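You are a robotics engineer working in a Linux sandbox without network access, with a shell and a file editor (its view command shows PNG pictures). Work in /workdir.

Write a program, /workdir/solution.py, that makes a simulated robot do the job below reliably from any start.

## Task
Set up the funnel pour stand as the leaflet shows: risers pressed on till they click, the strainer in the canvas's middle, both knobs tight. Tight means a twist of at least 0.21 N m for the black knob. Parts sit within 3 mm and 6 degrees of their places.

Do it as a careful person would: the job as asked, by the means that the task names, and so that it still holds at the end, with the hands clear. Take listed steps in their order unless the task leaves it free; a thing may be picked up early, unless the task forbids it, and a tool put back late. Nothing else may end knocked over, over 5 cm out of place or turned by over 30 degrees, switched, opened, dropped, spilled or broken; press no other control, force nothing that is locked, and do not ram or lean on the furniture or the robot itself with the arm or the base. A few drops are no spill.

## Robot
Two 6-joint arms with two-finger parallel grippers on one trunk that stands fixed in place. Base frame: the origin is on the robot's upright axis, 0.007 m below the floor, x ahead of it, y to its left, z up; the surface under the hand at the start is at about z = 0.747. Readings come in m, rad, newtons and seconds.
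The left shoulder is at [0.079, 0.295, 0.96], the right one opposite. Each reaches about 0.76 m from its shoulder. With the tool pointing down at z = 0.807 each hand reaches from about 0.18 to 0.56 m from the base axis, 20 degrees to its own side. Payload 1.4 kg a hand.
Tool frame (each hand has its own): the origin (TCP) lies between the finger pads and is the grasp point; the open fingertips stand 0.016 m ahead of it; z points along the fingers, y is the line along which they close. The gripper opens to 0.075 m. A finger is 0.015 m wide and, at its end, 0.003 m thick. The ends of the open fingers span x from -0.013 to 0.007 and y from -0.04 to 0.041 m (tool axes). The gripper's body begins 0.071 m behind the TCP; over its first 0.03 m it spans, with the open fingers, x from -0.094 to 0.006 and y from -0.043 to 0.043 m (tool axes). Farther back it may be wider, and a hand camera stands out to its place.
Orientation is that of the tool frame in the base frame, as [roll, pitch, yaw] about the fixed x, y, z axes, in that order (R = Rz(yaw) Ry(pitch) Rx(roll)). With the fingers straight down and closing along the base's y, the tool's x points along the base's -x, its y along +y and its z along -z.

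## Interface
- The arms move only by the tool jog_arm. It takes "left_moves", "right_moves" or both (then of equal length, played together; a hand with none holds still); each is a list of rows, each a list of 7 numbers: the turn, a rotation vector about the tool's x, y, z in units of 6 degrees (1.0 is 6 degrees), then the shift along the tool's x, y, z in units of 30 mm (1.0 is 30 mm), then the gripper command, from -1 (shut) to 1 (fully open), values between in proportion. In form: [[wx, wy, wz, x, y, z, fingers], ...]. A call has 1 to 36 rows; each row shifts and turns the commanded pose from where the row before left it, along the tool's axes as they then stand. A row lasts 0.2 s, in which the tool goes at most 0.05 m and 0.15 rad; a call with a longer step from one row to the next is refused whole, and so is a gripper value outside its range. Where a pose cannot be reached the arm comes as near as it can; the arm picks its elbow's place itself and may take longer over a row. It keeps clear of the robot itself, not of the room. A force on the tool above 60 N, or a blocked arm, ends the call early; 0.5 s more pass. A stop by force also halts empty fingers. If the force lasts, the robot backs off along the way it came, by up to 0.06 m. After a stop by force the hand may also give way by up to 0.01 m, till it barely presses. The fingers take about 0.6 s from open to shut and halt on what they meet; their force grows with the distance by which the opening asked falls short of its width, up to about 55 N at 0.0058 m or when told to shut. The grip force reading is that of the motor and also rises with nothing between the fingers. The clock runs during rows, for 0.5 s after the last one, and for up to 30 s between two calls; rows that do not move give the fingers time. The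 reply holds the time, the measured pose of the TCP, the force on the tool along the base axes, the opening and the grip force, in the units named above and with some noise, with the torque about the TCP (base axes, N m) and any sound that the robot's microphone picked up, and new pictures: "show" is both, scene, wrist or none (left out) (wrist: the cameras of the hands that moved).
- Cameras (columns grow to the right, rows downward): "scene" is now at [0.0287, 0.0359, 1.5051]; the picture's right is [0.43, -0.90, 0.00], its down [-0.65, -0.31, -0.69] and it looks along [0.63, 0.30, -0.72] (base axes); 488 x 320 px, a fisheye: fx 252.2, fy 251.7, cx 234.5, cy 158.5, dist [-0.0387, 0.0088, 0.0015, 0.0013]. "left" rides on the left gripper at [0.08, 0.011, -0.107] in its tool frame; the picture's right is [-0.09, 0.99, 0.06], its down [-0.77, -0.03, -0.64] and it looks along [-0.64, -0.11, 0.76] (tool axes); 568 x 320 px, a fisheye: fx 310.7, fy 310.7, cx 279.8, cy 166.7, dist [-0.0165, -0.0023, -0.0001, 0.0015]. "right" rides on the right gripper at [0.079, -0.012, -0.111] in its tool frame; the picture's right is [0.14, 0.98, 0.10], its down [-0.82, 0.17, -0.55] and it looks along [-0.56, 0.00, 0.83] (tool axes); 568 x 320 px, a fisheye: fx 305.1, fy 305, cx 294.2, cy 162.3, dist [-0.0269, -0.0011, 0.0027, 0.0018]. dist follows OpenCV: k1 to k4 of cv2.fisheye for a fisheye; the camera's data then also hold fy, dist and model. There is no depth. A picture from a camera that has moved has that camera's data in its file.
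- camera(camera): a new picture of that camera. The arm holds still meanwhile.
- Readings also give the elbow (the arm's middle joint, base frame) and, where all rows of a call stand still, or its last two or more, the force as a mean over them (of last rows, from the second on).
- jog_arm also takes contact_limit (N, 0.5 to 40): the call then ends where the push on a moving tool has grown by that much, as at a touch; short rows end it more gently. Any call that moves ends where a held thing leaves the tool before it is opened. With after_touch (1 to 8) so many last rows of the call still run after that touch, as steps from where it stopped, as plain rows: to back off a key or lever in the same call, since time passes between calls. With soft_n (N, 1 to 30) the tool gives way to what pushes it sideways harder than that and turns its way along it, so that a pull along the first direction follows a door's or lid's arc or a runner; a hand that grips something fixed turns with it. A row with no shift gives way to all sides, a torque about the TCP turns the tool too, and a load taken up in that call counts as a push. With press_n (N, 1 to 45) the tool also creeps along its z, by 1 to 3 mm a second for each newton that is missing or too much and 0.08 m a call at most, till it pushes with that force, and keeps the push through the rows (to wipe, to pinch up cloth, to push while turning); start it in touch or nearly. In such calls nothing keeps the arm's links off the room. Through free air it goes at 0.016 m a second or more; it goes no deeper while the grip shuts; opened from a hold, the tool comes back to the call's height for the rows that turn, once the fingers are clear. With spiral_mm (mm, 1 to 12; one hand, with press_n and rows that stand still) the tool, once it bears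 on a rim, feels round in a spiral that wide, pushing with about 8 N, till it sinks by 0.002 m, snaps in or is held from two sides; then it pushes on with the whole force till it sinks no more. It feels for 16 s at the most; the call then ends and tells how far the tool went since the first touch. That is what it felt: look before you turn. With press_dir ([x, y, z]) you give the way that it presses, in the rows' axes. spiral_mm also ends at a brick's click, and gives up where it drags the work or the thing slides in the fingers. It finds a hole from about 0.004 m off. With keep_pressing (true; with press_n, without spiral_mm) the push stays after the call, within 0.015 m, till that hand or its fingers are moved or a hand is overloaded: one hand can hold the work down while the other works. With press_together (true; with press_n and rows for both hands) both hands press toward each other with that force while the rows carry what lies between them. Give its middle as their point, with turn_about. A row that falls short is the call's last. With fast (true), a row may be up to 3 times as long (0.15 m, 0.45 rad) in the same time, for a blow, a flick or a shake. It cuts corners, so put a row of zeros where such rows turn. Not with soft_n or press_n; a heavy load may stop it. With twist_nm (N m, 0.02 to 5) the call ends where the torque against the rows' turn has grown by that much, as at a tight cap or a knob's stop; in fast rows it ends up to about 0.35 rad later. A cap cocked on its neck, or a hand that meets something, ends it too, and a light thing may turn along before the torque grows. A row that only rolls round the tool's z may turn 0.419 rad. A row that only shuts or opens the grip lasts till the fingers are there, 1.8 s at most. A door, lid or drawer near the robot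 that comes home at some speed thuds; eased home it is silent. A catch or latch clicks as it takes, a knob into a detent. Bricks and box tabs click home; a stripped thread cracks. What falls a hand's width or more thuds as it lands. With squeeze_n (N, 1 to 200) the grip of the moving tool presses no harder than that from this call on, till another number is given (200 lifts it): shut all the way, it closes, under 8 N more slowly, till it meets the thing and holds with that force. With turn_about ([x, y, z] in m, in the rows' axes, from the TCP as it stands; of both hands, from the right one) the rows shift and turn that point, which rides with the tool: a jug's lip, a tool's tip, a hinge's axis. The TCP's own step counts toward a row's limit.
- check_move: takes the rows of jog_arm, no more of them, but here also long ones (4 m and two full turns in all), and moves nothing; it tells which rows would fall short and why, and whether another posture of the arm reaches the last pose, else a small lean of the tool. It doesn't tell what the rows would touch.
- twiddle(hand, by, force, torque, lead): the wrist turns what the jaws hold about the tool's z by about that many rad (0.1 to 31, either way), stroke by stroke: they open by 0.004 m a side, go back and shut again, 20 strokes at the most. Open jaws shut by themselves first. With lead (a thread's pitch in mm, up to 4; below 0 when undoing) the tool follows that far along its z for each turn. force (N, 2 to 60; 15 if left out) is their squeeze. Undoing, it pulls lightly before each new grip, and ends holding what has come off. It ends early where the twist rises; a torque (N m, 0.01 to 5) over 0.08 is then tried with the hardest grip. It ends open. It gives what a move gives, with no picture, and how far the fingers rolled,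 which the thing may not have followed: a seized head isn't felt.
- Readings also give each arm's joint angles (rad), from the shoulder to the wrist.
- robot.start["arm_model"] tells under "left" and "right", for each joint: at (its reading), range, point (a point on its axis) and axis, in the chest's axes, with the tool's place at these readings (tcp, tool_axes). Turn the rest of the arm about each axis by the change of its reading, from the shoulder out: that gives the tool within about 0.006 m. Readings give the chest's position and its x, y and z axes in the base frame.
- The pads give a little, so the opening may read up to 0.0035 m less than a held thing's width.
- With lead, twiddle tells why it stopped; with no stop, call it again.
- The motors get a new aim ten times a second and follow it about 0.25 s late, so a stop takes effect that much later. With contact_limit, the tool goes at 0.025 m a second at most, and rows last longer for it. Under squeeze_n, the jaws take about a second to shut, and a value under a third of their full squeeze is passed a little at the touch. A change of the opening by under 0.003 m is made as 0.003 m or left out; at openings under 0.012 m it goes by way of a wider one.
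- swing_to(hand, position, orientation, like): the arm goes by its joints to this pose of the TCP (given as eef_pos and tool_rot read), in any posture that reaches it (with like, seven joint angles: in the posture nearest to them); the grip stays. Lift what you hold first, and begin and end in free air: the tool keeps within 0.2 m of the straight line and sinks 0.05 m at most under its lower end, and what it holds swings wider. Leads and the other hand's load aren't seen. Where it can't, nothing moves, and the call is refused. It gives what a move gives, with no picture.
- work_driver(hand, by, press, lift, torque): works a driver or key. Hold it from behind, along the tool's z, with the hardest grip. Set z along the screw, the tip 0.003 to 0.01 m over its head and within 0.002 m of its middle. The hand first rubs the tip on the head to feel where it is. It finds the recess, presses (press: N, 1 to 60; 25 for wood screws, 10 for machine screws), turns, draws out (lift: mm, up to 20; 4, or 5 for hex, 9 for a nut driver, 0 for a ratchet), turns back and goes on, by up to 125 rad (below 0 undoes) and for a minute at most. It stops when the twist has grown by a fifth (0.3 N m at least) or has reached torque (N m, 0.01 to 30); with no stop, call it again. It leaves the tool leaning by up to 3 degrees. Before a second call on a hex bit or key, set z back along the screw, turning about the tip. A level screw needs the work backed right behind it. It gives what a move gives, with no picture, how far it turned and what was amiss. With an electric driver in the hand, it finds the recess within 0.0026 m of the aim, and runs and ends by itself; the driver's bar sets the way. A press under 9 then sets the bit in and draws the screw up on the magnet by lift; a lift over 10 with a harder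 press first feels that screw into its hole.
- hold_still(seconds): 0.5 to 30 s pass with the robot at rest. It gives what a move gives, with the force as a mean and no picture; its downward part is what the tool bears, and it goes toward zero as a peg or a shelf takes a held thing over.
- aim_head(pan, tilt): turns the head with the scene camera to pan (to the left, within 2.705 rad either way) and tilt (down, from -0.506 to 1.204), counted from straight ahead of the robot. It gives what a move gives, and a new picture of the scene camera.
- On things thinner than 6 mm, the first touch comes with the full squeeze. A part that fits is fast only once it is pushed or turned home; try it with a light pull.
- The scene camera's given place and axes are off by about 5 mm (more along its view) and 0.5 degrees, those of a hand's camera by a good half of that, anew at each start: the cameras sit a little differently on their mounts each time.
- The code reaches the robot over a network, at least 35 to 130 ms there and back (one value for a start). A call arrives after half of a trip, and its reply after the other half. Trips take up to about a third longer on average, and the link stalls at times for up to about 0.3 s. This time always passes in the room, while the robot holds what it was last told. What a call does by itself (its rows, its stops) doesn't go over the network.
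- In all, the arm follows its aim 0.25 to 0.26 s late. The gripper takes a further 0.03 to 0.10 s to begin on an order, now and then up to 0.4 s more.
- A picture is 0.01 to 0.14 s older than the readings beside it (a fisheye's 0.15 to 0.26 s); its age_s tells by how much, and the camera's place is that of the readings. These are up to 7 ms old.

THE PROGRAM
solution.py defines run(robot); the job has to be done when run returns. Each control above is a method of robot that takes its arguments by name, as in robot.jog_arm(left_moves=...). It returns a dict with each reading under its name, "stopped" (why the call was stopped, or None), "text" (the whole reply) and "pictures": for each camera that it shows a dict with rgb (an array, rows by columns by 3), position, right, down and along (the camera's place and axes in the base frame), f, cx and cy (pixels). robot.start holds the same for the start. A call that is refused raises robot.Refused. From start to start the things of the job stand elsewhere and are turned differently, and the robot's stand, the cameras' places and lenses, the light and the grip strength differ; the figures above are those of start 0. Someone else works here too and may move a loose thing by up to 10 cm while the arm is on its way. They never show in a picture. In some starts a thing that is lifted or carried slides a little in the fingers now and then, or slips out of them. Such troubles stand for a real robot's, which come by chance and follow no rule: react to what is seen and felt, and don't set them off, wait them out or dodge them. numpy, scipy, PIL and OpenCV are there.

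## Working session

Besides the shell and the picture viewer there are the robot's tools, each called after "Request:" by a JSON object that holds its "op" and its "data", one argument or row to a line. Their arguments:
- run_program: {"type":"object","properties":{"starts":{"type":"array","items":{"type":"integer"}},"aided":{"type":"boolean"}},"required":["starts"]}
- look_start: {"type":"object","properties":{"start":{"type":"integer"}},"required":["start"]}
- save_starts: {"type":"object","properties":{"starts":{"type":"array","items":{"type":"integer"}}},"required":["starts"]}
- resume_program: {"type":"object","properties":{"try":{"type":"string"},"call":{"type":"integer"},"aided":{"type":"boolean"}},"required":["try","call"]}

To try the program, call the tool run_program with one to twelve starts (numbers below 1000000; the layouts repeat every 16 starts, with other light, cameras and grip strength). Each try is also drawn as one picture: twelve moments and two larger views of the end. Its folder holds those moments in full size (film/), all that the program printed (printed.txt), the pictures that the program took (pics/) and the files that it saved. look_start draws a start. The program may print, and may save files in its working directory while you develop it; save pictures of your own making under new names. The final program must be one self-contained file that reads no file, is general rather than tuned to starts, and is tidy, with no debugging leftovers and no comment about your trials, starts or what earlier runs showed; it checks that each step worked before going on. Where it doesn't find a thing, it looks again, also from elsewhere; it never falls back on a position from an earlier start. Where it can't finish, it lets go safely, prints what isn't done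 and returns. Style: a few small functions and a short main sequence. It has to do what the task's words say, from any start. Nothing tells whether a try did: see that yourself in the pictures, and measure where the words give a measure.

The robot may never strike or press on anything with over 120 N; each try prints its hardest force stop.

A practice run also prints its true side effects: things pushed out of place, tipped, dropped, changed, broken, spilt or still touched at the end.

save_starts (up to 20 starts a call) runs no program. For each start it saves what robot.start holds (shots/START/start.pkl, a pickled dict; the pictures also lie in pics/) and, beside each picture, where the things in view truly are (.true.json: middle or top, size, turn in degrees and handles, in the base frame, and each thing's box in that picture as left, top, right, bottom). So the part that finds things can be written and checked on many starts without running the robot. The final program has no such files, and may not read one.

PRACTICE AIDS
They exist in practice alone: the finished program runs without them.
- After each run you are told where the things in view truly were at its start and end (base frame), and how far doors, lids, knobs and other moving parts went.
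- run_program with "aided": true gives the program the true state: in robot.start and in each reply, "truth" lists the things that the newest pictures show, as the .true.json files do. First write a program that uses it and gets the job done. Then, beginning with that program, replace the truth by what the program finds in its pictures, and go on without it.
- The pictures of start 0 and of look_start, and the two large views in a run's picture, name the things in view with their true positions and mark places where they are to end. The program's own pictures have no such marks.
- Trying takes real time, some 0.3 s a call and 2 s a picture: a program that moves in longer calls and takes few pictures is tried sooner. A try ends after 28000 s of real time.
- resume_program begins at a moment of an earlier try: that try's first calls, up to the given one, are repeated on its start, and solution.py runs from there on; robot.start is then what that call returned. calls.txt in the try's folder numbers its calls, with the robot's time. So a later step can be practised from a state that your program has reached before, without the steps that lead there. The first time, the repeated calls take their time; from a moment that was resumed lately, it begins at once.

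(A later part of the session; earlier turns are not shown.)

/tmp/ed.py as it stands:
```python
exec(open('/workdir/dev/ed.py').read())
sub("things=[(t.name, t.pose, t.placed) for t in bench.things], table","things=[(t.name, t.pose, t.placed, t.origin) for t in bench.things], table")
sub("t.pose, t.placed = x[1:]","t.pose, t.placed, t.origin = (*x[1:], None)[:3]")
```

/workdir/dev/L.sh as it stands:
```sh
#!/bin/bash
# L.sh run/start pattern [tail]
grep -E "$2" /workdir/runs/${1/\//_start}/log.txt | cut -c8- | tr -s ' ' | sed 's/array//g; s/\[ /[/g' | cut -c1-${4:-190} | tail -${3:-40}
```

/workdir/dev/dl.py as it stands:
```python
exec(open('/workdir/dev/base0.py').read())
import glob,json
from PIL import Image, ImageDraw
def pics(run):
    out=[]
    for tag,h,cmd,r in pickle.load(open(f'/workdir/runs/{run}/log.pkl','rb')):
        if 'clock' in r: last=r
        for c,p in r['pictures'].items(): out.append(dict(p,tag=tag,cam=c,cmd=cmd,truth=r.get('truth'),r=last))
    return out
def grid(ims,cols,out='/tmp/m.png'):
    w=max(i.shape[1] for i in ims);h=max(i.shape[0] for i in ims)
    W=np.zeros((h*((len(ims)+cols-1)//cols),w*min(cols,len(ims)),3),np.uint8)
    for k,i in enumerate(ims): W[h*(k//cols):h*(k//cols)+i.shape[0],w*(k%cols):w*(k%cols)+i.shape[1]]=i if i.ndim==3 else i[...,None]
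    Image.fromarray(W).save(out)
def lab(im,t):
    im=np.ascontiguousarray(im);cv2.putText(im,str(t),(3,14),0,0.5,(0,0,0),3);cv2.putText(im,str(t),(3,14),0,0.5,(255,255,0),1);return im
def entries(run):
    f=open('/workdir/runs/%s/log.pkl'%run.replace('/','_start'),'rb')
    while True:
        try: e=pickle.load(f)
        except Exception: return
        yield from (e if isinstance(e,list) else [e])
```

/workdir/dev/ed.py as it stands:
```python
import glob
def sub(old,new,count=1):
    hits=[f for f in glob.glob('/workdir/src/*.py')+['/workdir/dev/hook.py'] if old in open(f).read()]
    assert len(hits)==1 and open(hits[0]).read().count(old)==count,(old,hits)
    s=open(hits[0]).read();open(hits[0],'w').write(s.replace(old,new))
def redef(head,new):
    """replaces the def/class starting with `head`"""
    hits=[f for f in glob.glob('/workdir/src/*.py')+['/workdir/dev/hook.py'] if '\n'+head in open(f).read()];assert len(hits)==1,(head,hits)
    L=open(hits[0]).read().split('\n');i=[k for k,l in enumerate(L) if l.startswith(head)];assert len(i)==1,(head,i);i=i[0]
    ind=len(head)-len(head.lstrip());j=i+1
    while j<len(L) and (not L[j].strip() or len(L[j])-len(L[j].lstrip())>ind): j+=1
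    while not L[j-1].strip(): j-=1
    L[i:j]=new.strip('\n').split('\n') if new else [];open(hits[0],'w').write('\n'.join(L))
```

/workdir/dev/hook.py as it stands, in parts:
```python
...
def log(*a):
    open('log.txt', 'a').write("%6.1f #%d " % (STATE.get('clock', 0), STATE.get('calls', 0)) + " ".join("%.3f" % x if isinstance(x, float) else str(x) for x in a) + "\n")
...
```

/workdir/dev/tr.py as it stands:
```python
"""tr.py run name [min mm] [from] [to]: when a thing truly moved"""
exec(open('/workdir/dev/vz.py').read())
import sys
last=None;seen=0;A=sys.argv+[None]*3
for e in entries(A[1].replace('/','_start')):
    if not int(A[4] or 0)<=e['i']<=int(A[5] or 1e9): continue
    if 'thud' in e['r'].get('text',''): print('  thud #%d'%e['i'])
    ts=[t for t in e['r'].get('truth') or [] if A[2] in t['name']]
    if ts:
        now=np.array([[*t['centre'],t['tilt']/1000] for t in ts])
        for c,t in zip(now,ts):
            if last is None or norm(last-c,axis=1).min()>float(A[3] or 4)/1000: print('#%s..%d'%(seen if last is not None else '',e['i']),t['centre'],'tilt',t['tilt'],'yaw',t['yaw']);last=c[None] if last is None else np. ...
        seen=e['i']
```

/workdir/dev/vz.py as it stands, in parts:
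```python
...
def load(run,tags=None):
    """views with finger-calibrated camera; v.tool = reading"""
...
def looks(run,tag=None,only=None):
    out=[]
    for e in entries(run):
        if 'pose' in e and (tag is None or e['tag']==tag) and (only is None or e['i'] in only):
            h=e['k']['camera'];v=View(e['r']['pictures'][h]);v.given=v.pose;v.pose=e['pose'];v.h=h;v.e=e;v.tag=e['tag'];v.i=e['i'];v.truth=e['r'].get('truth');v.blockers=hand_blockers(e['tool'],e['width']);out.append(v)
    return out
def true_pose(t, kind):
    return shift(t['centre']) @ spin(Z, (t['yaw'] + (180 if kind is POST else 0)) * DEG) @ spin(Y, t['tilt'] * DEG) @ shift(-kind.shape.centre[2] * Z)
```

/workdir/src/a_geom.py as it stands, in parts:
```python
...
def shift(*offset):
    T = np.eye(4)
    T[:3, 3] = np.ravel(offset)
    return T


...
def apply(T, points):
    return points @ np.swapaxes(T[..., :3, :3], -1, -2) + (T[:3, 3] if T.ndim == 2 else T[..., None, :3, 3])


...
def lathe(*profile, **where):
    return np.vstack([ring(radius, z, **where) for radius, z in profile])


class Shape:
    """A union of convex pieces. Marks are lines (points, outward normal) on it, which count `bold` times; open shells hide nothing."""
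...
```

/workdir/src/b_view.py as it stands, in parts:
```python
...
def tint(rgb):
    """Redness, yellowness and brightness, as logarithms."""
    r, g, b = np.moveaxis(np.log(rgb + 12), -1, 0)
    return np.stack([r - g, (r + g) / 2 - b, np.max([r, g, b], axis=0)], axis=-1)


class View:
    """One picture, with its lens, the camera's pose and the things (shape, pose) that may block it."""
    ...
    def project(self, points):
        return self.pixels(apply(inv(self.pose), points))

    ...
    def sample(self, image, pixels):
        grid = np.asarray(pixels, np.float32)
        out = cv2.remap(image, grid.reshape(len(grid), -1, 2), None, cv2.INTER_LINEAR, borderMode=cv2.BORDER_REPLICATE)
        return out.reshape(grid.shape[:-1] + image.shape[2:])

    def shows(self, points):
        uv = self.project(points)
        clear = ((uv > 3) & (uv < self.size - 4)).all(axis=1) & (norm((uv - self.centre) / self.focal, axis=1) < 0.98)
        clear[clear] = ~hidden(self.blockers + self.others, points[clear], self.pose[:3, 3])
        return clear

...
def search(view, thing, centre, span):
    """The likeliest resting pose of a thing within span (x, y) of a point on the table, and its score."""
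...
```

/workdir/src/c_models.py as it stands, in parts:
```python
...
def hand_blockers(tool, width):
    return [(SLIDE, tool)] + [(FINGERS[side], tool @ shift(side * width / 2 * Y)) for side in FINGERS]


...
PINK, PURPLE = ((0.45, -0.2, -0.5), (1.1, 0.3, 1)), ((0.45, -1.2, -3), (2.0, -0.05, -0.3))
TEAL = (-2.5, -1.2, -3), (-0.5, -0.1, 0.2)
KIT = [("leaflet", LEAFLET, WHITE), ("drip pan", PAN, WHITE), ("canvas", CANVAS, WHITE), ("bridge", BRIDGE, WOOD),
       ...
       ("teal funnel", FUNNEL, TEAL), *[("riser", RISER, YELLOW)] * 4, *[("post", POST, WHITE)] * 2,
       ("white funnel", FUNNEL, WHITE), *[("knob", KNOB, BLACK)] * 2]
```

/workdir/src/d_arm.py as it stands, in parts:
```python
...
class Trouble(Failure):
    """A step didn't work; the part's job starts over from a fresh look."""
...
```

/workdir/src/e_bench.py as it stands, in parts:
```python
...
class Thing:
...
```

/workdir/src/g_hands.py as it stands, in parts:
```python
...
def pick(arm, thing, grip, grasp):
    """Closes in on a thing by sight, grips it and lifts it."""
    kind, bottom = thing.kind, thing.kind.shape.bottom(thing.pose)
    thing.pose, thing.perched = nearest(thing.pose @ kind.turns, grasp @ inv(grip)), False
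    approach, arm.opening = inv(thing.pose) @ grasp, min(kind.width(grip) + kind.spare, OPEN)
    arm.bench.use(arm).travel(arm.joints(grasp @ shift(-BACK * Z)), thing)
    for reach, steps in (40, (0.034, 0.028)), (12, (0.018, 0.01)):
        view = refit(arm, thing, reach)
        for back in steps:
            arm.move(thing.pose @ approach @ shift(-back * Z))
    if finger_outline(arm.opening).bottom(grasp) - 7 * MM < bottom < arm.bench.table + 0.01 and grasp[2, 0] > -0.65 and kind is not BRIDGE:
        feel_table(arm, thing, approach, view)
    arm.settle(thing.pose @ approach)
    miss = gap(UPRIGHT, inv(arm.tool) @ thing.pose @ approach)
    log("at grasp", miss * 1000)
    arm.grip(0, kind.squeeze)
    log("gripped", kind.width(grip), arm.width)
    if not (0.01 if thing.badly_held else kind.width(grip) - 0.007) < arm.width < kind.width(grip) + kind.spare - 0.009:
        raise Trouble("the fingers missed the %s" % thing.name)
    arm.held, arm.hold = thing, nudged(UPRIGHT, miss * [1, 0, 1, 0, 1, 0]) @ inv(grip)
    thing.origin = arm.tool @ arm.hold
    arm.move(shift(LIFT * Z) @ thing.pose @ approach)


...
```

View /tmp/m.png

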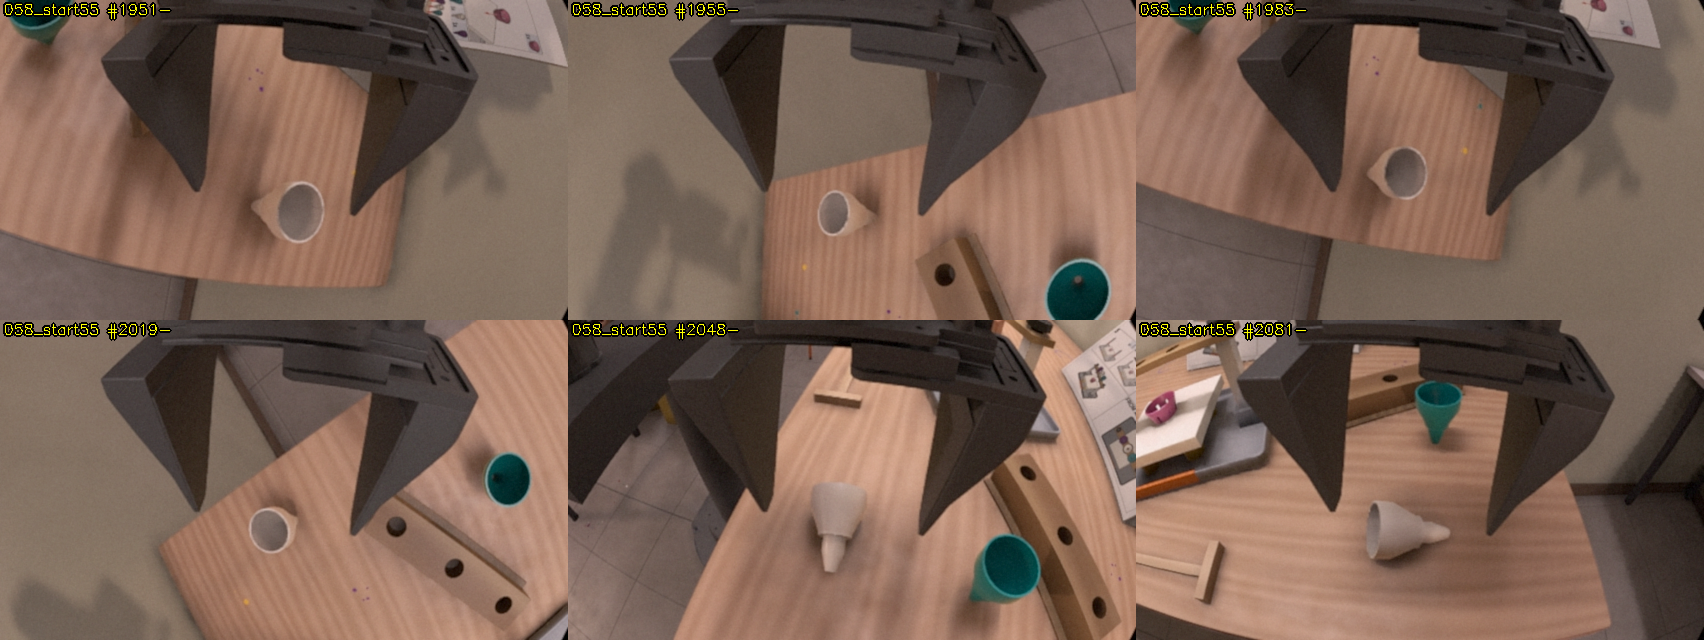

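```bash
cd /workdir && cat > /tmp/wf.py <<'E'
exec(open('/workdir/dev/vz.py').read())
import re
out=[]
for d in sorted(glob.glob('/workdir/runs/05[5-8]_start*')):
    run=d.split('/')[-1];L=open(d+'/log.txt').read()
    C={int(c):float(s) for c,s in re.findall(r'#(\d+) locate white funnel (\S+)',L)}
    for v in looks(run,only=list(C)):
        t=[t for t in v.truth or [] if t['name']=='white funnel']
        out.append(dict(run=run,i=v.i,s=C[v.i],pic=v.e['r']['pictures'][v.h],pose=v.pose,tool=v.e['tool'],width=v.e['width'],things=v.e['things'],table=v.e['table'],t=t and t[0]))
pickle.dump(out,open('/tmp/wf.pkl','wb'));print(len(out))
E
python3 /tmp/wf.py; cat > /tmp/wf2.py <<'E'
exec(open('/workdir/dev/vz.py').read())
np.set_printoptions(precision=2,suppress=True,linewidth=200)
KINDS=dict([k[:2] for k in KIT])
for d in pickle.load(open('/tmp/wf.pkl','rb')):
    if d['s']>.37 or not d['t']:continue
    v=View(d['pic']);v.pose=d['pose'];v.blockers=hand_blockers(d['tool'],d['width']);v.others=[(KINDS[n].body,p) for n,p in d['things'] if p is not None and n in KINDS and n!='white funnel']
    th=Thing('white funnel',FUNNEL,WHITE);c=np.r_[d['t']['centre'][:2],d['table']]
    s,pose=search(v,th,c,(.025,.025))
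    if pose is None:continue
    e=fit([v],FUNNEL.shape,pose,RESTING,widths=(1.3,))[1];e2=fit([v],FUNNEL.detail,pose,RESTING,widths=(2,1.3,))[1]
    inside = apply(pose, 0.55 * FUNNEL.shape.points + 0.45 * FUNNEL.shape.points.mean(axis=0))
    around = c + np.mgrid[-1:1:15j, -1:1:15j, 0:1].reshape(3, -1).T * .07;around=around[v.shows(around)]
    T=lambda p:np.median(tint(v.sample(v.rgb,v.project(p))),axis=0)
    fing=apply(d['tool'],np.array([(0,y*(d['width']/2+.002),z) for y in(-1,1) for z in np.linspace(-.04,0,9)]))
    print(d['run'],d['i'],'log %.2f now %.2f edge %.2f det %.2f vis %.1f'%(d['s'],s,e,e2,v.shows(inside).mean()),'tilt',d['t']['tilt'],int(np.arccos(pose[2,2])/DEG),'in',T(inside),'tab',T(around),'fing',T(fing)[:2])
E
python3 /tmp/wf2.py
```

```text
185
055_start11 118 log 0.36 now 0.35 edge 0.53 det 0.54 vis 1.0 tilt 0 0 in [0.09 0.23 4.03] tab [0.17 0.38 4.73] fing [0.14 0.24]
055_start12 75 log 0.26 now 0.27 edge 0.47 det 0.47 vis 1.0 tilt 0 0 in [0.19 0.24 4.68] tab [0.3  0.34 4.92] fing [0.19 0.29]
055_start12 1650 log 0.36 now 0.36 edge 0.55 det 0.52 vis 1.0 tilt 0 0 in [0.11 0.12 4.37] tab [0.25 0.3  5.11] fing [0.14 0.18]
055_start12 1656 log 0.35 now 0.36 edge 0.57 det 0.54 vis 1.0 tilt 0 0 in [0.12 0.13 4.4 ] tab [0.26 0.3  5.15] fing [0.16 0.23]
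055_start2 123 log 0.33 now 0.33 edge 0.55 det 0.57 vis 1.0 tilt 0 0 in [0.15 0.41 4.89] tab [0.2  0.86 4.83] fing [0.18 0.4 ]
055_start2 154 log 0.27 now 0.05 edge 0.13 det 0.12 vis 0.1 tilt 0 0 in [0.2  0.91 4.84] tab [0.2  0.87 4.94] fing [0.12 0.31]
055_start2 158 log 0.26 now 0.09 edge 0.00 det 0.00 vis 0.0 tilt 0 0 in [0.05 0.19 4.15] tab [0.22 0.97 4.78] fing [0.13 0.31]
056_start11 1650 log 0.36 now 0.25 edge 0.33 det 0.32 vis 1.0 tilt 0 0 in [0.1  0.24 4.44] tab [0.17 0.39 4.73] fing [0.15 0.24]
056_start16 74 log 0.19 now 0.04 edge 0.14 det 0.15 vis 0.0 tilt 70 71 in [0.12 0.17 4.17] tab [0.12 0.17 4.15] fing [0.18 0.28]
056_start16 77 log 0.18 now 0.25 edge 0.30 det 0.32 vis 0.9 tilt 70 70 in [0.14 0.2  4.01] tab [0.25 0.46 4.71] fing [0.19 0.34]
056_start2 123 log 0.33 now 0.33 edge 0.55 det 0.58 vis 1.0 tilt 0 0 in [0.15 0.42 4.87] tab [0.2  0.86 4.82] fing [0.19 0.4 ]
057_start2 121 log 0.35 now 0.35 edge 0.61 det 0.57 vis 1.0 tilt 0 0 in [0.16 0.43 4.9 ] tab [0.2  0.9  4.91] fing [0.17 0.37]
057_start2 125 log 0.34 now 0.33 edge 0.54 det 0.58 vis 1.0 tilt 0 0 in [0.15 0.42 5.06] tab [0.2  0.86 4.94] fing [0.16 0.36]
057_start50 118 log 0.28 now 0.44 edge 0.55 det 0.55 vis 1.0 tilt 0 0 in [0.07 0.22 4.39] tab [0.18 0.53 5.01] fing [0.12 0.26]
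057_start55 114 log 0.35 now 0.35 edge 0.56 det 0.52 vis 1.0 tilt 0 0 in [0.28 0.31 4.99] tab [0.34 0.37 4.81] fing [0.2  0.26]
057_start55 2255 log 0.35 now 0.35 edge 0.55 det 0.51 vis 1.0 tilt 0 0 in [0.27 0.31 5.04] tab [0.35 0.38 4.9 ] fing [0.22 0.25]
057_start55 2259 log 0.29 now 0.29 edge 0.52 det 0.50 vis 1.0 tilt 0 0 in [0.28 0.33 4.98] tab [0.34 0.38 4.98] fing [0.21 0.23]
057_start55 2287 log 0.21 now 0.28 edge 0.48 det 0.52 vis 1.0 tilt 0 0 in [0.25 0.28 4.65] tab [0.35 0.38 4.77] fing [0.2  0.22]
057_start55 2291 log 0.32 now 0.32 edge 0.53 det 0.52 vis 1.0 tilt 0 0 in [0.26 0.32 5.08] tab [0.34 0.38 5.03] fing [0.21 0.24]
057_start55 2295 log 0.23 now 0.14 edge 0.43 det 0.46 vis 1.0 tilt 0 0 in [0.3  0.34 4.65] tab [0.35 0.39 4.93] fing [0.23 0.32]
057_start55 2323 log 0.33 now 0.33 edge 0.55 det 0.50 vis 1.0 tilt 0 0 in [0.29 0.31 5.  ] tab [0.35 0.38 4.91] fing [0.22 0.24]
057_start55 2334 log 0.34 now 0.35 edge 0.55 det 0.50 vis 1.0 tilt 0 0 in [0.27 0.3  5.06] tab [0.35 0.38 4.93] fing [0.21 0.25]
057_start55 2338 log 0.30 now 0.30 edge 0.53 det 0.51 vis 1.0 tilt 0 0 in [0.27 0.33 5.06] tab [0.34 0.38 5.03] fing [0.21 0.24]
057_start55 2396 log 0.33 now 0.33 edge 0.54 det 0.49 vis 1.0 tilt 0 0 in [0.28 0.31 5.  ] tab [0.35 0.38 4.86] fing [0.22 0.24]
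057_start55 2425 log 0.29 now 0.29 edge 0.42 det 0.43 vis 1.0 tilt 70 71 in [0.21 0.21 4.85] tab [0.31 0.33 4.95] fing [0.26 0.31]
058_start38 1566 log 0.32 now 0.32 edge 0.47 det 0.51 vis 1.0 tilt 0 0 in [0.2  0.36 5.3 ] tab [0.35 0.47 5.37] fing [0.21 0.4 ]
058_start55 80 log 0.24 now 0.04 edge 0.14 det 0.14 vis 0.1 tilt 0 70 in [0.34 0.39 5.03] tab [0.34 0.39 5.02] fing [0.17 0.18]
058_start55 107 log 0.30 now 0.30 edge 0.54 det 0.50 vis 1.0 tilt 0 0 in [0.28 0.31 4.96] tab [0.34 0.38 4.82] fing [0.22 0.23]
058_start55 111 log 0.30 now 0.28 edge 0.52 det 0.53 vis 1.0 tilt 0 0 in [0.29 0.35 4.97] tab [0.34 0.39 4.93] fing [0.19 0.22]
058_start55 1951 log 0.30 now 0.30 edge 0.52 det 0.50 vis 1.0 tilt 0 0 in [0.3  0.34 5.01] tab [0.35 0.38 4.89] fing [0.22 0.24]
058_start55 1955 log 0.30 now 0.28 edge 0.52 det 0.53 vis 1.0 tilt 0 0 in [0.29 0.36 5.09] tab [0.35 0.39 5.05] fing [0.2  0.21]
058_start55 1983 log 0.36 now 0.35 edge 0.53 det 0.52 vis 1.0 tilt 0 0 in [0.23 0.25 4.71] tab [0.35 0.38 4.83] fing [0.21 0.22]
058_start55 1987 log 0.30 now 0.28 edge 0.52 det 0.53 vis 1.0 tilt 0 0 in [0.28 0.36 5.09] tab [0.34 0.39 5.06] fing [0.21 0.23]
058_start55 2015 log 0.31 now 0.31 edge 0.48 det 0.49 vis 1.0 tilt 0 0 in [0.27 0.31 4.99] tab [0.35 0.38 4.87] fing [0.22 0.23]
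058_start55 2048 log 0.28 now 0.28 edge 0.38 det 0.38 vis 1.0 tilt 70 71 in [0.2  0.2  5.08] tab [0.31 0.33 5.03] fing [0.25 0.31]
058_start55 2051 log 0.27 now 0.26 edge 0.39 det 0.39 vis 1.0 tilt 70 71 in [0.22 0.21 4.84] tab [0.31 0.34 4.94] fing [0.25 0.33]
058_start55 2078 log 0.30 now 0.28 edge 0.47 det 0.50 vis 1.0 tilt 70 71 in [0.23 0.23 4.8 ] tab [0.31 0.33 4.96] fing [0.24 0.33]
058_start57 75 log 0.21 now 0.21 edge 0.33 det 0.32 vis 0.8 tilt 0 70 in [0.03 0.16 4.4 ] tab [0.2  0.41 5.06] fing [0.05 0.18]
058_start57 78 log 0.33 now 0.42 edge 0.46 det 0.53 vis 1.0 tilt 0 0 in [0.02 0.16 5.01] tab [0.19 0.41 5.17] fing [0.06 0.22]
058_start57 81 log 0.32 now 0.29 edge 0.56 det 0.58 vis 1.0 tilt 0 0 in [0.06 0.22 4.25] tab [0.21 0.43 5.08] fing [0.04 0.17]
058_start59 81 log 0.23 now 0.11 edge 0.40 det 0.39 vis 0.0 tilt 0 71 in [0.3  0.39 5.05] tab [0.16 0.14 4.13] fing [0.19 0.2 ]
058_start60 77 log 0.26 now 0.27 edge 0.50 det 0.52 vis 1.0 tilt 0 0 in [0.21 0.16 4.44] tab [0.33 0.31 5.17] fing [0.24 0.27]
058_start60 80 log 0.28 now 0.28 edge 0.48 det 0.51 vis 1.0 tilt 0 0 in [0.21 0.17 4.58] tab [0.32 0.3  5.22] fing [0.22 0.23]
058_start60 107 log 0.36 now 0.31 edge 0.48 det 0.52 vis 1.0 tilt 0 0 in [0.21 0.16 4.57] tab [0.33 0.3  5.21] fing [0.25 0.26]
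058_start60 1807 log 0.28 now 0.28 edge 0.51 det 0.55 vis 1.0 tilt 0 0 in [0.21 0.17 4.58] tab [0.33 0.31 5.27] fing [0.22 0.21]
058_start60 1810 log 0.24 now 0.25 edge 0.48 det 0.52 vis 1.0 tilt 0 0 in [0.22 0.17 4.51] tab [0.32 0.3  5.17] fing [0.25 0.23]
058_start60 1838 log 0.34 now 0.21 edge 0.46 det 0.56 vis 1.0 tilt 0 0 in [0.23 0.19 4.25] tab [0.34 0.31 5.16] fing [0.25 0.31]
```

```bash
cd /workdir && cat > /tmp/wf3.py <<'E'
exec(open('/workdir/dev/vz.py').read())
import sys
KINDS=dict([k[:2] for k in KIT]);R=[]
VAR=[WHITE,((-0.1,-0.1,-0.7),(0.16,0.24,2)),((-0.1,-0.1,-0.5),(0.25,0.36,2)),((-0.1,-0.1,-0.7),(0.25,0.36,2))]
for d in pickle.load(open('/tmp/wf.pkl','rb'))[int(sys.argv[1])::2]:
    if not d['t']:continue
    v=View(d['pic']);v.pose=d['pose'];v.blockers=hand_blockers(d['tool'],d['width']);others=[(KINDS[n].body,p) for n,p in d['things'] if p is not None and n in KINDS and n!='white funnel']+[(TRUNK,UPRIGHT)]
    c=np.r_[d['t']['centre'][:2],d['table']];T=true_pose(d['t'],FUNNEL);v.others=others
    if v.shows(apply(T,FUNNEL.shape.points)).mean()<.8: continue
    row=[]
    for col in VAR:
        th=Thing('white funnel',FUNNEL,col);v.others=others
        s,pose=search(v,th,c,(.12,.12));ok=norm(apply(pose,FUNNEL.shape.centre)-d['t']['centre'])<.025 and abs(np.arccos(pose[2,2])/DEG-d['t']['tilt'])<20
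        v.others=others+[(Shape([lathe((38,-33),(38,33))],step=100),shift(d['t']['centre']))]
        f,_=search(v,th,c,(.17,.17));row.append((s,ok,f))
    R.append(row)
pickle.dump(R,open('/tmp/wf3_%s.pkl'%sys.argv[1],'wb'))
E
time (python3 /tmp/wf3.py 0 & python3 /tmp/wf3.py 1; wait); python3 - <<'E'
import pickle,numpy as np
R=np.array(sum((pickle.load(open('/tmp/wf3_%d.pkl'%i,'rb')) for i in(0,1)),[]));print(R.shape)
for k in range(R.shape[1]):
    s,ok,f=R[:,k].T;print(k,'ok',ok.sum(),'true pct',np.percentile(s[ok>0],[2,10,25,50]).round(2),'wrong',np.sort(s[ok==0])[-6:].round(2),'false pct',np.percentile(f,[50,90,98,100]).round(2))
E
```

```text
Still running in the background as job /tmp/bash_jobs.1000/c10e91f4240f (pid 18358).
```

```bash
cat /tmp/bash_jobs.1000/c10e91f4240f/stdout /tmp/bash_jobs.1000/c10e91f4240f/stderr
```

```text
(158, 4, 3)
0 ok 152.0 true pct [0.25 0.29 0.38 0.44] wrong [0.19 0.21 0.24 0.3  0.3  0.31] false pct [0.18 0.24 0.28 0.34]
1 ok 153.0 true pct [0.28 0.33 0.39 0.45] wrong [0.24 0.25 0.3  0.3  0.31] false pct [0.18 0.23 0.28 0.34]
2 ok 155.0 true pct [0.26 0.32 0.4  0.45] wrong [0.25 0.32 0.33] false pct [0.18 0.25 0.28 0.35]
3 ok 154.0 true pct [0.31 0.37 0.42 0.46] wrong [0.25 0.26 0.32 0.33] false pct [0.19 0.25 0.28 0.35]

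real	10m6.129s
user	19m53.485s
sys	0m2.970s
```

```bash
cd /workdir && python3 - <<'E'
exec(open('dev/ed.py').read())
sub("TEAL = (-2.5, -1.2, -3), (-0.5, -0.1, 0.2)","TEAL, PALE = ((-2.5, -1.2, -3), (-0.5, -0.1, 0.2)), ((-0.1, -0.1, -0.7), (0.25, 0.36, 2))")
sub('("white funnel", FUNNEL, WHITE)','("white funnel", FUNNEL, PALE)')
sub('''    log("at grasp", miss * 1000)
''','''    log("at grasp", miss * 1000)
    if norm(miss[:3]) > 0.016:
        raise Trouble("the hand doesn't get to the %s" % thing.name)
''')
E
python3 - <<'E'
import glob,re,numpy as np
R={}
for d in sorted(glob.glob('/workdir/runs/05[6-8]_start*')):
    L=open(d+'/log.txt').read().split('\n')
    for a,b in zip(L,L[1:]):
        m=re.search(r'locate ([a-z ]+) (\S+)',a)
        if m and ' plan ' in b: R.setdefault(m.group(1),[]).append((float(m.group(2)),d[14:].replace('_start','/')))
for k,v in R.items():
    v.sort();print(k,len(v),np.percentile([x[0] for x in v],[10,50]).round(2),v[:4])
R={}
for d in sorted(glob.glob('/workdir/runs/05[6-8]_start*')):
    for n,s in re.findall(r'refit ([a-z ]+) (\S+)',open(d+'/log.txt').read()): R.setdefault(n,[]).append((float(s),d[14:].replace('_start','/')))
for k,v in R.items():
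    v.sort();print('refit',k,len(v),np.percentile([x[0] for x in v],[5,10,50]).round(2),v[:3])
E
```

```text
riser 356 [0.5  0.56] [(0.361, '057/38'), (0.375, '056/1'), (0.389, '058/38'), (0.394, '058/26')]
canvas 43 [0.43 0.61] [(0.393, '056/4'), (0.42, '056/4'), (0.425, '056/4'), (0.425, '056/4')]
strainer 41 [0.55 0.59] [(0.525, '056/28'), (0.546, '057/48'), (0.549, '058/60'), (0.55, '058/26')]
post 135 [0.5  0.56] [(0.44, '057/48'), (0.475, '057/37'), (0.481, '057/35'), (0.485, '057/2')]
bridge 42 [0.55 0.59] [(0.526, '057/38'), (0.532, '057/37'), (0.538, '058/59'), (0.549, '056/11')]
knob 95 [0.56 0.62] [(0.531, '056/31'), (0.531, '057/55'), (0.541, '058/38'), (0.548, '056/31')]
purple funnel 53 [0.46 0.53] [(0.369, '056/28'), (0.428, '058/63'), (0.433, '056/28'), (0.448, '058/59')]
white funnel 47 [0.38 0.47] [(0.321, '058/38'), (0.331, '057/55'), (0.332, '057/55'), (0.336, '058/60')]
teal funnel 28 [0.52 0.58] [(0.48, '057/48'), (0.493, '057/4'), (0.495, '056/7'), (0.526, '057/37')]
refit riser 706 [0.52 0.54 0.6 ] [(0.0, '058/57'), (0.056, '056/4'), (0.066, '057/48')]
refit canvas 94 [0.3  0.52 0.65] [(0.216, '056/4'), (0.256, '056/4'), (0.259, '056/4')]
refit strainer 86 [0.55 0.56 0.62] [(0.498, '058/57'), (0.523, '056/31'), (0.538, '056/31')]
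refit post 270 [0.46 0.47 0.53] [(0.427, '058/63'), (0.432, '056/26'), (0.432, '058/57')]
refit bridge 70 [0.52 0.53 0.62] [(0.449, '056/16'), (0.458, '056/22'), (0.502, '058/38')]
refit knob 196 [0.57 0.59 0.64] [(0.0, '057/37'), (0.474, '056/7'), (0.51, '058/55')]
refit purple funnel 131 [0.52 0.56 0.64] [(0.443, '056/28'), (0.49, '056/28'), (0.49, '056/28')]
refit white funnel 97 [0.32 0.36 0.5 ] [(0.259, '056/7'), (0.284, '056/7'), (0.295, '057/55')]
refit teal funnel 56 [0.54 0.57 0.65] [(0.453, '056/7'), (0.503, '057/4'), (0.534, '056/7')]
```

```bash
cd /workdir && grep -H "SETBACK" runs/05[3-8]_*/log.txt | sed -E 's/runs\/(...)_start([0-9]+)\/log.txt: *[0-9.]+ (#[0-9]+) SETBACK/\1\/\2/; s/stopped in row [0-9]+ \((left|right) hand\)//' | awk '{r=$1;$1="";a[$0]=a[$0]" "r} END{for(k in a)print k" ::"a[k]}' | sort | cut -c1-230
```

```text
 bridge : the held thing left the tool; the commanded pose is now the measured one :: 056/26 057/38
 bridge no hand can bring the bridge to its place :: 056/26 056/26 056/26 056/26 056/26 056/26 056/26
 bridge the bridge doesn't get over its place :: 057/28 057/38
 bridge the bridge isn't to be found :: 055/7 057/38 057/38 057/38 057/38 057/38 057/38
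 bridge the bridge isn't where it was seen :: 055/7 055/7 055/7 055/7 055/7 055/7
 canvas : the held thing left the tool; the commanded pose is now the measured one :: 055/7
 canvas row 1 steps farther than a row can; nothing moved :: 055/2 055/2 055/7 055/8
 canvas the canvas doesn't leave the fingers :: 057/4 057/50 057/50 058/50
 canvas the canvas isn't where it was seen :: 056/4 056/4 056/4 056/4 056/4 056/4 056/4
 knob no hand can bring the knob to its place :: 057/55
 knob the fingers missed the knob :: 056/7 057/26 057/55
 knob the knob doesn't get over its place :: 056/16 056/16 057/35
 knob the knob isn't where it was seen :: 057/37
 post : the held thing left the tool; the commanded pose is now the measured one :: 056/13 056/26 057/41 058/40 058/49 058/49
 post it found no way there; nothing moved :: 055/1 055/1 055/1 055/1 055/1 055/1 055/1 055/1
 post no good hold on the post :: 057/2
 post no hand reaches the post :: 055/13 055/13 055/13 055/13 055/13 055/13 055/13 055/13
 post the fingers missed the post :: 056/1
 post the post doesn't get over its place :: 055/1 055/1 055/1 055/5 057/2
 post the post doesn't go in :: 057/55 057/55
 post the post lies the other way round :: 055/5
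 purple funnel : the held thing left the tool; the commanded pose is now the measured one :: 056/31
 purple funnel the fingers missed the purple funnel :: 056/28
 purple funnel the purple funnel doesn't get over its place :: 058/35
 purple funnel the purple funnel isn't to be found :: 056/2 056/2 056/2 056/2 056/2 057/35 057/35 057/35 058/50
 purple funnel the stand isn't where it was seen :: 056/28 056/28 056/28 056/28 056/28 056/28 057/35 057/35 057/35
 riser : the arm was blocked (hand on something outside); the commanded pose is now the measured one :: 055/14 055/14 055/2
 riser : the arm was blocked; the commanded pose is now the measured one :: 055/4
 riser the fingers missed the riser :: 056/11 056/7 057/55
 riser the riser doesn't click :: 055/1 055/14 055/14 055/14 055/14 055/14 055/14 055/14 055/14 055/14 055/14 055/14 055/14 055/2 055/2 055/2 055/2 055/2
 riser the riser isn't where it was seen :: 056/4 057/48 058/40 058/57 058/57 058/59 058/60 058/63
 riser the stand isn't where it was seen :: 055/4 055/4 055/4 055/4 055/4 055/4 055/4
 strainer the fingers missed the strainer :: 058/63
 teal funnel the fingers missed the teal funnel :: 057/26
 teal funnel the teal funnel isn't to be found :: 057/26 057/26 057/26 057/26 057/26 057/40 057/40 057/40 057/40 057/40 057/40 057/40 057/40
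 white funnel the fingers missed the white funnel :: 057/50 057/50 057/50 057/50 057/50 057/50 057/50 057/50
 white funnel the white funnel doesn't get over its place :: 057/37
 white funnel the white funnel doesn't go in :: 057/55
 white funnel the white funnel isn't where it was seen :: 056/7 056/7 056/7 056/7 057/55
```

```bash
cd /workdir && for r in 057/38 056/26; do dev/L.sh $r "bridge" 24 150 | head -16; python3 dev/tr.py $r bridge 15 | tail -7; done; dev/L.sh 055/7 "canvas" 24 150 | head -16;python3 dev/tr.py 055/7 canvas 15 | tail -8
```

```text
#1710 hunt bridge [0.3 -0.2 0.7] 0.237 [0.4 -0.3 0.7]
#1713 locate bridge 0.188 (([1.6, -9.5, 0. ]), ([0., 0., 1.]))
#1716 locate bridge 0.207 (([-7.1, 13.2, 0.4]), ([0., -0., 1.]))
#1719 hunt bridge [0.3 0.2 0.7] 0.225 [0.4 0.1 0.8]
#1722 hunt bridge [0.3 0. 0.7] 0.148 [0.3 -0.1 0.7]
#1725 hunt bridge [0.6 0.2 0.7] 0.184 [0.6 0.2 0.8]
#1728 hunt bridge [0.6 0. 0.7] 0.185 [0.6 0.1 0.8]
#1731 hunt bridge [0.3 0.5 0.7] 0.151 [0.4 0.6 0.7]
#1734 hunt bridge [0.6 0.5 0.7] 0.117 [0.6 0.5 0.8]
#1737 hunt bridge [0.3 -0.2 0.7] 0.203 [0.4 -0.3 0.8]
#1740 hunt bridge [0.6 -0.2 0.7] 0.157 [0.5 -0.3 0.7]
#1743 locate bridge 0.193 (([-11.9, 65.4, 3.6]), ([-0., -0., 1.]))
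#1746 locate bridge 0.161 (([12.4, -12.4, 4.1]), ([0., -0., 1.]))
#1749 hunt bridge [0.3 0.2 0.7] 0.205 [0.4 0.2 0.7]
#1752 hunt bridge [0.3 0. 0.7] 0.158 [0.3 -0.1 0.7]
#1755 hunt bridge [0.6 0.2 0.7] 0.210 [0.6 0.3 0.8]
#..1 [0.242, 0.217, 0.757] tilt 0 yaw 96.0
#866..867 [0.242, 0.215, 0.798] tilt 1 yaw 96.0
#868..869 [0.499, 0.25, 0.932] tilt 5 yaw -73.0
#875..876 [0.502, 0.247, 0.917] tilt 5 yaw -73.0
#887..888 [0.504, 0.245, 0.902] tilt 4 yaw -74.0
#905..906 [0.502, 0.247, 0.887] tilt 5 yaw -74.0
#1170..1171 [0.525, 0.256, 0.849] tilt 14 yaw -85.0
#874 SNAP holding bridge
#876 SETBACK bridge stopped in row 5 (left hand): the held thing left the tool; the commanded pose is now the measured one
#885 locate bridge 0.444 (([-27.4, 17.1, -134.3]), ([-0., -0., 1.]))
#888 locate bridge 0.639 (([-1. , -1.6, -5.5]), ([-0., 0., 1.]))
#888 plan bridge take [1.5 5. ] put [5.8 1.8] total inf spot 0 arm 0 grip 0 inf [-0. 0.7 -0.7] [0.2 -0.7 -0.7] [0.5 0.1 0.9]
#888 SETBACK bridge no hand can bring the bridge to its place
#896 locate bridge 0.634 (([-1.4, 1.9, 0.6]), ([0., -0., 1.]))
#896 plan bridge take [1.4 3.6] put [5.8 1.8] total inf spot 0 arm 0 grip 0 inf [-0. 0.7 -0.7] [0.2 -0.7 -0.7] [0.5 0.1 0.9]
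#896 SETBACK bridge no hand can bring the bridge to its place
#904 locate bridge 0.634 (([-0. , -0.5, 0.2]), ([0., -0., 1.]))
#904 plan bridge take [1.4 3.3] put [5.8 1.8] total inf spot 0 arm 0 grip 0 inf [-0. 0.7 -0.7] [0.2 -0.7 -0.7] [0.5 0.1 0.9]
#904 SETBACK bridge no hand can bring the bridge to its place
#912 locate bridge 0.637 (([-0.1, 0.6, -0.2]), ([0., -0., 1.]))
#912 plan bridge take [1.9 3.9] put [5.8 1.8] total inf spot 0 arm 0 grip 0 inf [-0. 0.7 -0.7] [0.2 -0.7 -0.7] [0.5 0.1 0.9]
#912 SETBACK bridge no hand can bring the bridge to its place
#920 locate bridge 0.630 (([-0.1, -0.2, -0. ]), ([0., -0., 1.]))
#..1 [0.34, 0.035, 0.765] tilt 0 yaw 102.0
#872..873 [0.34, 0.035, 0.805] tilt 0 yaw 102.0
#874..875 [0.409, 0.038, 0.751] tilt 0 yaw 92.0
#482 SNAP holding canvas
#507 check canvas 0.228 0.627 9.973 [0.6 4.6 1.1 4.3 20.3 -47.4] TRUE [-3.7 1.7 43.5] tilt 4 yaw 177 ERR [5.4 -1.2 -6.1]
#507 plan canvas take [11.3 11.1] put [26.4 26.3] total 37.445 spot 0 arm 1 grip 25 11.065 [0.9 0.1 -0.4] [0.9 0.2 -0.4] [0.5 -0.1 0.8]
#512 refit canvas 0.501 [8.8 6.5 -0. -20.5 29.6 59.5]
#515 refit canvas 0.558 [-10.3 -7.7 2.8 -25.9 12.9 -60.9]
#521 plan canvas take [inf 0.] put [26.4 26.3] total 26.381 spot 0 arm 1 grip 30 0.000 [0.8 0.1 -0.6] [0.9 0.2 -0.4] [0.5 -0.1 0.8]
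#521 SNAP holding canvas
#541 SETBACK canvas row 1 steps farther than a row can; nothing moved
#553 locate canvas 0.631 (([11.2, 0.5, 0.9]), ([-0., 0., 1.]))
#553 plan canvas take [12.9 13. ] put [27.2 27.2] total 40.082 spot 0 arm 0 grip 7 12.879 [0.8 0.4 -0.5] [0.8 0.4 -0.4] [0.5 -0.1 0.8]
#556 refit canvas 0.657 [5.2 -0.5 -1.2 0.9 -6.9 12.6]
#559 refit canvas 0.592 [1.4 -2.7 0.2 -0. -1.9 5. ]
#571 SETBACK canvas stopped in row 4 (right hand): the held thing left the tool; the commanded pose is now the measured one
#577 plan canvas take [0. inf] put [27.2 27.2] total 27.369 spot 0 arm 0 grip 30 0.000 [-0.2 -0.1 -1. ] [0.8 0.4 -0.5] [0.5 -0.1 0.8]
#577 SNAP holding canvas
#607 check canvas 0.293 0.568 9.622 [4.7 -1.1 0.6 -10.3 36.3 34.7] TRUE [1. 4.9 42.5] tilt 5 yaw -179 ERR [3.5 -6.5 -2. ]
#..1 [0.666, 0.205, 0.785] tilt 0 yaw 89.0
#480..481 [0.667, 0.204, 0.805] tilt 27 yaw 90.0
#482..483 [0.567, -0.056, 0.833] tilt 26 yaw 99.0
#492..493 [0.571, -0.055, 0.81] tilt 24 yaw 100.0
#496..497 [0.561, -0.057, 0.799] tilt 13 yaw 98.0
#544..545 [0.557, -0.06, 0.787] tilt 0 yaw 101.0
#573..574 [0.155, -0.551, 0.926] tilt 88 yaw 117.0
#619..620 [0.567, -0.061, 0.863] tilt 24 yaw 100.0
```

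```bash
cd /workdir && for r in 056_start13 056_start26 057_start41 058_start40 058_start49 056_start31; do grep -v "trim\|review\|  > " runs/$r/log.txt | grep -B2 -A3 "SETBACK.*left the tool" | cut -c8-170; echo; done
```

```text
#689 at grasp [ -0.7  -1.8   0.7  -3.6 -19.2 -12.6]
#690 gripped 0.024 0.020
#692 SETBACK post stopped in row 6 (left hand): the held thing left the tool; the commanded pose is now the measured one
#698 stand 0.565 0.565 [-1.   5.5 -0.3  0.5 -0.7 -2.8] False
#701 locate post 0.547 (array([ -3.9,   1.2, -38.5]), array([-0.1, -1. ,  0. ]))
#704 locate post 0.515 (array([-1.3,  7.3, -0.8]), array([-0.1, -1. , -0. ]))

#687 at grasp [ 0.2 -0.6  0.6  2.6 -5.3  1.5]
#688 gripped 0.019 0.019
#690 SETBACK post stopped in row 7 (right hand): the held thing left the tool; the commanded pose is now the measured one
#696 stand 0.557 0.557 [-0.  -2.4  5.8 -1.6 -7.   3.1] False
#699 locate post 0.543 (array([  1.2,   1.7, -39.9]), array([-0.5,  0.9, -0. ]))
#702 locate post 0.490 (array([ 0.7, -1.4, -0.1]), array([-0.5,  0.8, -0. ]))

#874 plan bridge take [inf  0.] put [6.1 1.8] total 1.882 spot 0 arm 1 grip 27 0.000 [ 0.2 -0.2 -1. ] [ 0.2 -0.2 -0.9] [0.5 0.1 0.9]
#874 SNAP holding bridge
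#876 SETBACK bridge stopped in row 5 (left hand): the held thing left the tool; the commanded pose is now the measured one
#882 stand 0.519 0.519 [ 2.2 -3.1  4.5  1.6 -4.5 18.3] False
#885 locate bridge 0.444 (array([ -27.4,   17.1, -134.3]), array([-0., -0.,  1.]))
#888 locate bridge 0.639 (array([-1. , -1.6, -5.5]), array([-0.,  0.,  1.]))

#939 at grasp [  0.3   0.7   0.3   0.2 -11.4  -5.3]
#940 gripped 0.019 0.019
#942 SETBACK post stopped in row 6 (right hand): the held thing left the tool; the commanded pose is now the measured one
#948 stand 0.566 0.566 [ 1.1 -3.4 -1.1  2.7 -1.5 -3.6] False
#951 locate post 0.571 (array([ 1.1, -2.7,  0. ]), array([-0., -1., -0.]))
#951 plan post take [inf  0.] put [ 2.3 31.5] total 27.784 spot 50 arm 1 grip 94 0.330 [ 0.   0.3 -1. ] [ 0.  -0.3 -1. ] [ 0.4 -0.   0.8]

#757 at grasp [-0.3  0.3  0.1  1.5 16.6  2. ]
#758 gripped 0.019 0.019
#760 SETBACK post stopped in row 7 (right hand): the held thing left the tool; the commanded pose is now the measured one
#766 stand 0.540 0.540 [-3.2 -2.1  3.8 -1.6 -4.5 -6.2] False
#769 locate post 0.594 (array([-5.7, -4.2, -4.3]), array([-0.3, -0.9, -0. ]))
#769 plan post take [0.7 0. ] put [ 0. inf] total 3.306 spot 0 arm 0 grip 87 2.616 [ 0.2  0.7 -0.6] [-0.   0.6 -0.8] [ 0.5 -0.2  0.9]

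#954 at grasp [ -0.8   0.4  -0.2 -17.1   4.2  -0.2]
#955 gripped 0.027 0.020
#957 SETBACK post stopped in row 6 (left hand): the held thing left the tool; the commanded pose is now the measured one
#963 stand 0.539 0.539 [  4.4  -0.8   1.5   0.4  -1.4 -14. ] False
#966 locate post 0.606 (array([  2.6,  -9.2, -43.3]), array([-0., -1.,  0.]))
#969 locate post 0.582 (array([0.3, 7.2, 2.1]), array([-0., -1., -0.]))

#985 hold 0.621 [-0.3 -0.   0.9 -0.7 -1.2  0.8]
#985 plan post take [inf  0.] put [3. 0.] total 8.038 spot 9 arm 1 grip 171 0.000 [-0.  -0.4 -0.9] [-0.2 -0.4 -0.9] [0.4 0.3 0.8]
#987 SETBACK post stopped in row 5 (left hand): the held thing left the tool; the commanded pose is now the measured one
#993 stand 0.542 0.542 [  4.2  -1.6   1.7   1.5  -1.3 -14.5] False
#996 locate post 0.613 (array([ -37.9,    5.1, -129.6]), array([-0.4, -0.9,  0. ]))
#999 locate post 0.552 (array([-1.8, -0.3,  1.5]), array([-0.4, -0.9,  0. ]))

#1473 at grasp [ 0.7  0.   1.1  8.8 15.  -7.9]
#1474 gripped 0.046 0.045
#1476 SETBACK purple funnel stopped in row 7 (left hand): the held thing left the tool; the commanded pose is now the measured one
#1482 stand 0.514 0.513 [-2.6 -3.4 -1.  -0.9 -7.9 -1.9] False
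#1485 locate purple funnel 0.431 (array([ 14.4,  -2.3, -50.6]), array([-0.3,  0.9,  0.3]))
#1488 locate purple funnel 0.487 (array([-0.8, -3.8,  0.2]), array([-0.3,  0.9,  0.3]))
```

```bash
cd /workdir && ls shots | tr '\n' ' '; python3 - <<'E'
import glob,json,collections
C=collections.defaultdict(set)
for f in glob.glob('/workdir/shots/*/pics/*.true.json'):
    d=json.load(open(f));s=f.split('/')[3]
    for t in (d if isinstance(d,list) else d.get('things',d.get('truth',[]))):
        C[t['name'],int(round(t.get('tilt',0)/10))*10].add(s)
for k in sorted(C):print(k,len(C[k]))
E
```

```text
0 1 10 11 12 13 14 15 16 17 18 19 2 20 21 22 23 24 25 26 27 28 29 3 30 31 34 39 4 42 5 55 6 7 8 9 ('black knob', 0) 36
('drip pan', 0) 36
('funnel stand', 0) 2
('oak bridge', 0) 36
('pink strainer', 0) 36
('primed canvas', 0) 36
('purple funnel', 0) 36
('square post', 90) 36
('teal funnel', 0) 34
('teal funnel', 70) 2
('white funnel', 0) 34
('white funnel', 70) 2
('wooden rest', 0) 3
('wooden trestle', 0) 30
('yellow riser', 90) 36
```

Request:
{"op": "save_starts", "data": {
  "starts": [7001,7002,7003,7004,7005,7006,7007,7008,7009,7010,7011,7012,7013,7014,7015,7016,7017,7018,7019,7020]
}}

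```text
shots/7001: start.pkl, pics/000_scene.true.json, pics/000_right.true.json, pics/000_left.true.json
shots/7002: start.pkl, pics/000_scene.true.json, pics/000_right.true.json, pics/000_left.true.json
shots/7003: start.pkl, pics/000_scene.true.json, pics/000_right.true.json, pics/000_left.true.json
shots/7004: start.pkl, pics/000_scene.true.json, pics/000_right.true.json, pics/000_left.true.json
shots/7005: start.pkl, pics/000_scene.true.json, pics/000_right.true.json, pics/000_left.true.json
shots/7006: start.pkl, pics/000_scene.true.json, pics/000_right.true.json, pics/000_left.true.json
shots/7007: start.pkl, pics/000_scene.true.json, pics/000_right.true.json, pics/000_left.true.json
shots/7008: start.pkl, pics/000_scene.true.json, pics/000_right.true.json, pics/000_left.true.json
shots/7009: start.pkl, pics/000_scene.true.json, pics/000_right.true.json, pics/000_left.true.json
shots/7010: start.pkl, pics/000_scene.true.json, pics/000_right.true.json, pics/000_left.true.json
shots/7011: start.pkl, pics/000_scene.true.json, pics/000_right.true.json, pics/000_left.true.json
shots/7012: start.pkl, pics/000_scene.true.json, pics/000_right.true.json, pics/000_left.true.json
shots/7013: start.pkl, pics/000_scene.true.json, pics/000_right.true.json, pics/000_left.true.json
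shots/7014: start.pkl, pics/000_scene.true.json, pics/000_right.true.json, pics/000_left.true.json
shots/7015: start.pkl, pics/000_scene.true.json, pics/000_right.true.json, pics/000_left.true.json
shots/7016: start.pkl, pics/000_scene.true.json, pics/000_right.true.json, pics/000_left.true.json
shots/7017: start.pkl, pics/000_scene.true.json, pics/000_right.true.json, pics/000_left.true.json
shots/7018: start.pkl, pics/000_scene.true.json, pics/000_right.true.json, pics/000_left.true.json
shots/7019: start.pkl, pics/000_scene.true.json, pics/000_right.true.json, pics/000_left.true.json
shots/7020: start.pkl, pics/000_scene.true.json, pics/000_right.true.json, pics/000_left.true.json
```

Request:
{"op": "save_starts", "data": {
  "starts": [500021,500022,500023,500024,500025,500026,500027,500028,500029,500030,500031,500032,500033,500034,500035,500036,500037,500038,500039,500040]
}}

```text
shots/500021: start.pkl, pics/000_scene.true.json, pics/000_right.true.json, pics/000_left.true.json
shots/500022: start.pkl, pics/000_scene.true.json, pics/000_right.true.json, pics/000_left.true.json
shots/500023: start.pkl, pics/000_scene.true.json, pics/000_right.true.json, pics/000_left.true.json
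shots/500024: start.pkl, pics/000_scene.true.json, pics/000_right.true.json, pics/000_left.true.json
shots/500025: start.pkl, pics/000_scene.true.json, pics/000_right.true.json, pics/000_left.true.json
shots/500026: start.pkl, pics/000_scene.true.json, pics/000_right.true.json, pics/000_left.true.json
shots/500027: start.pkl, pics/000_scene.true.json, pics/000_right.true.json, pics/000_left.true.json
shots/500028: start.pkl, pics/000_scene.true.json, pics/000_right.true.json, pics/000_left.true.json
shots/500029: start.pkl, pics/000_scene.true.json, pics/000_right.true.json, pics/000_left.true.json
shots/500030: start.pkl, pics/000_scene.true.json, pics/000_right.true.json, pics/000_left.true.json
shots/500031: start.pkl, pics/000_scene.true.json, pics/000_right.true.json, pics/000_left.true.json
shots/500032: start.pkl, pics/000_scene.true.json, pics/000_right.true.json, pics/000_left.true.json
shots/500033: start.pkl, pics/000_scene.true.json, pics/000_right.true.json, pics/000_left.true.json
shots/500034: start.pkl, pics/000_scene.true.json, pics/000_right.true.json, pics/000_left.true.json
shots/500035: start.pkl, pics/000_scene.true.json, pics/000_right.true.json, pics/000_left.true.json
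shots/500036: start.pkl, pics/000_scene.true.json, pics/000_right.true.json, pics/000_left.true.json
shots/500037: start.pkl, pics/000_scene.true.json, pics/000_right.true.json, pics/000_left.true.json
shots/500038: start.pkl, pics/000_scene.true.json, pics/000_right.true.json, pics/000_left.true.json
shots/500039: start.pkl, pics/000_scene.true.json, pics/000_right.true.json, pics/000_left.true.json
shots/500040: start.pkl, pics/000_scene.true.json, pics/000_right.true.json, pics/000_left.true.json
```

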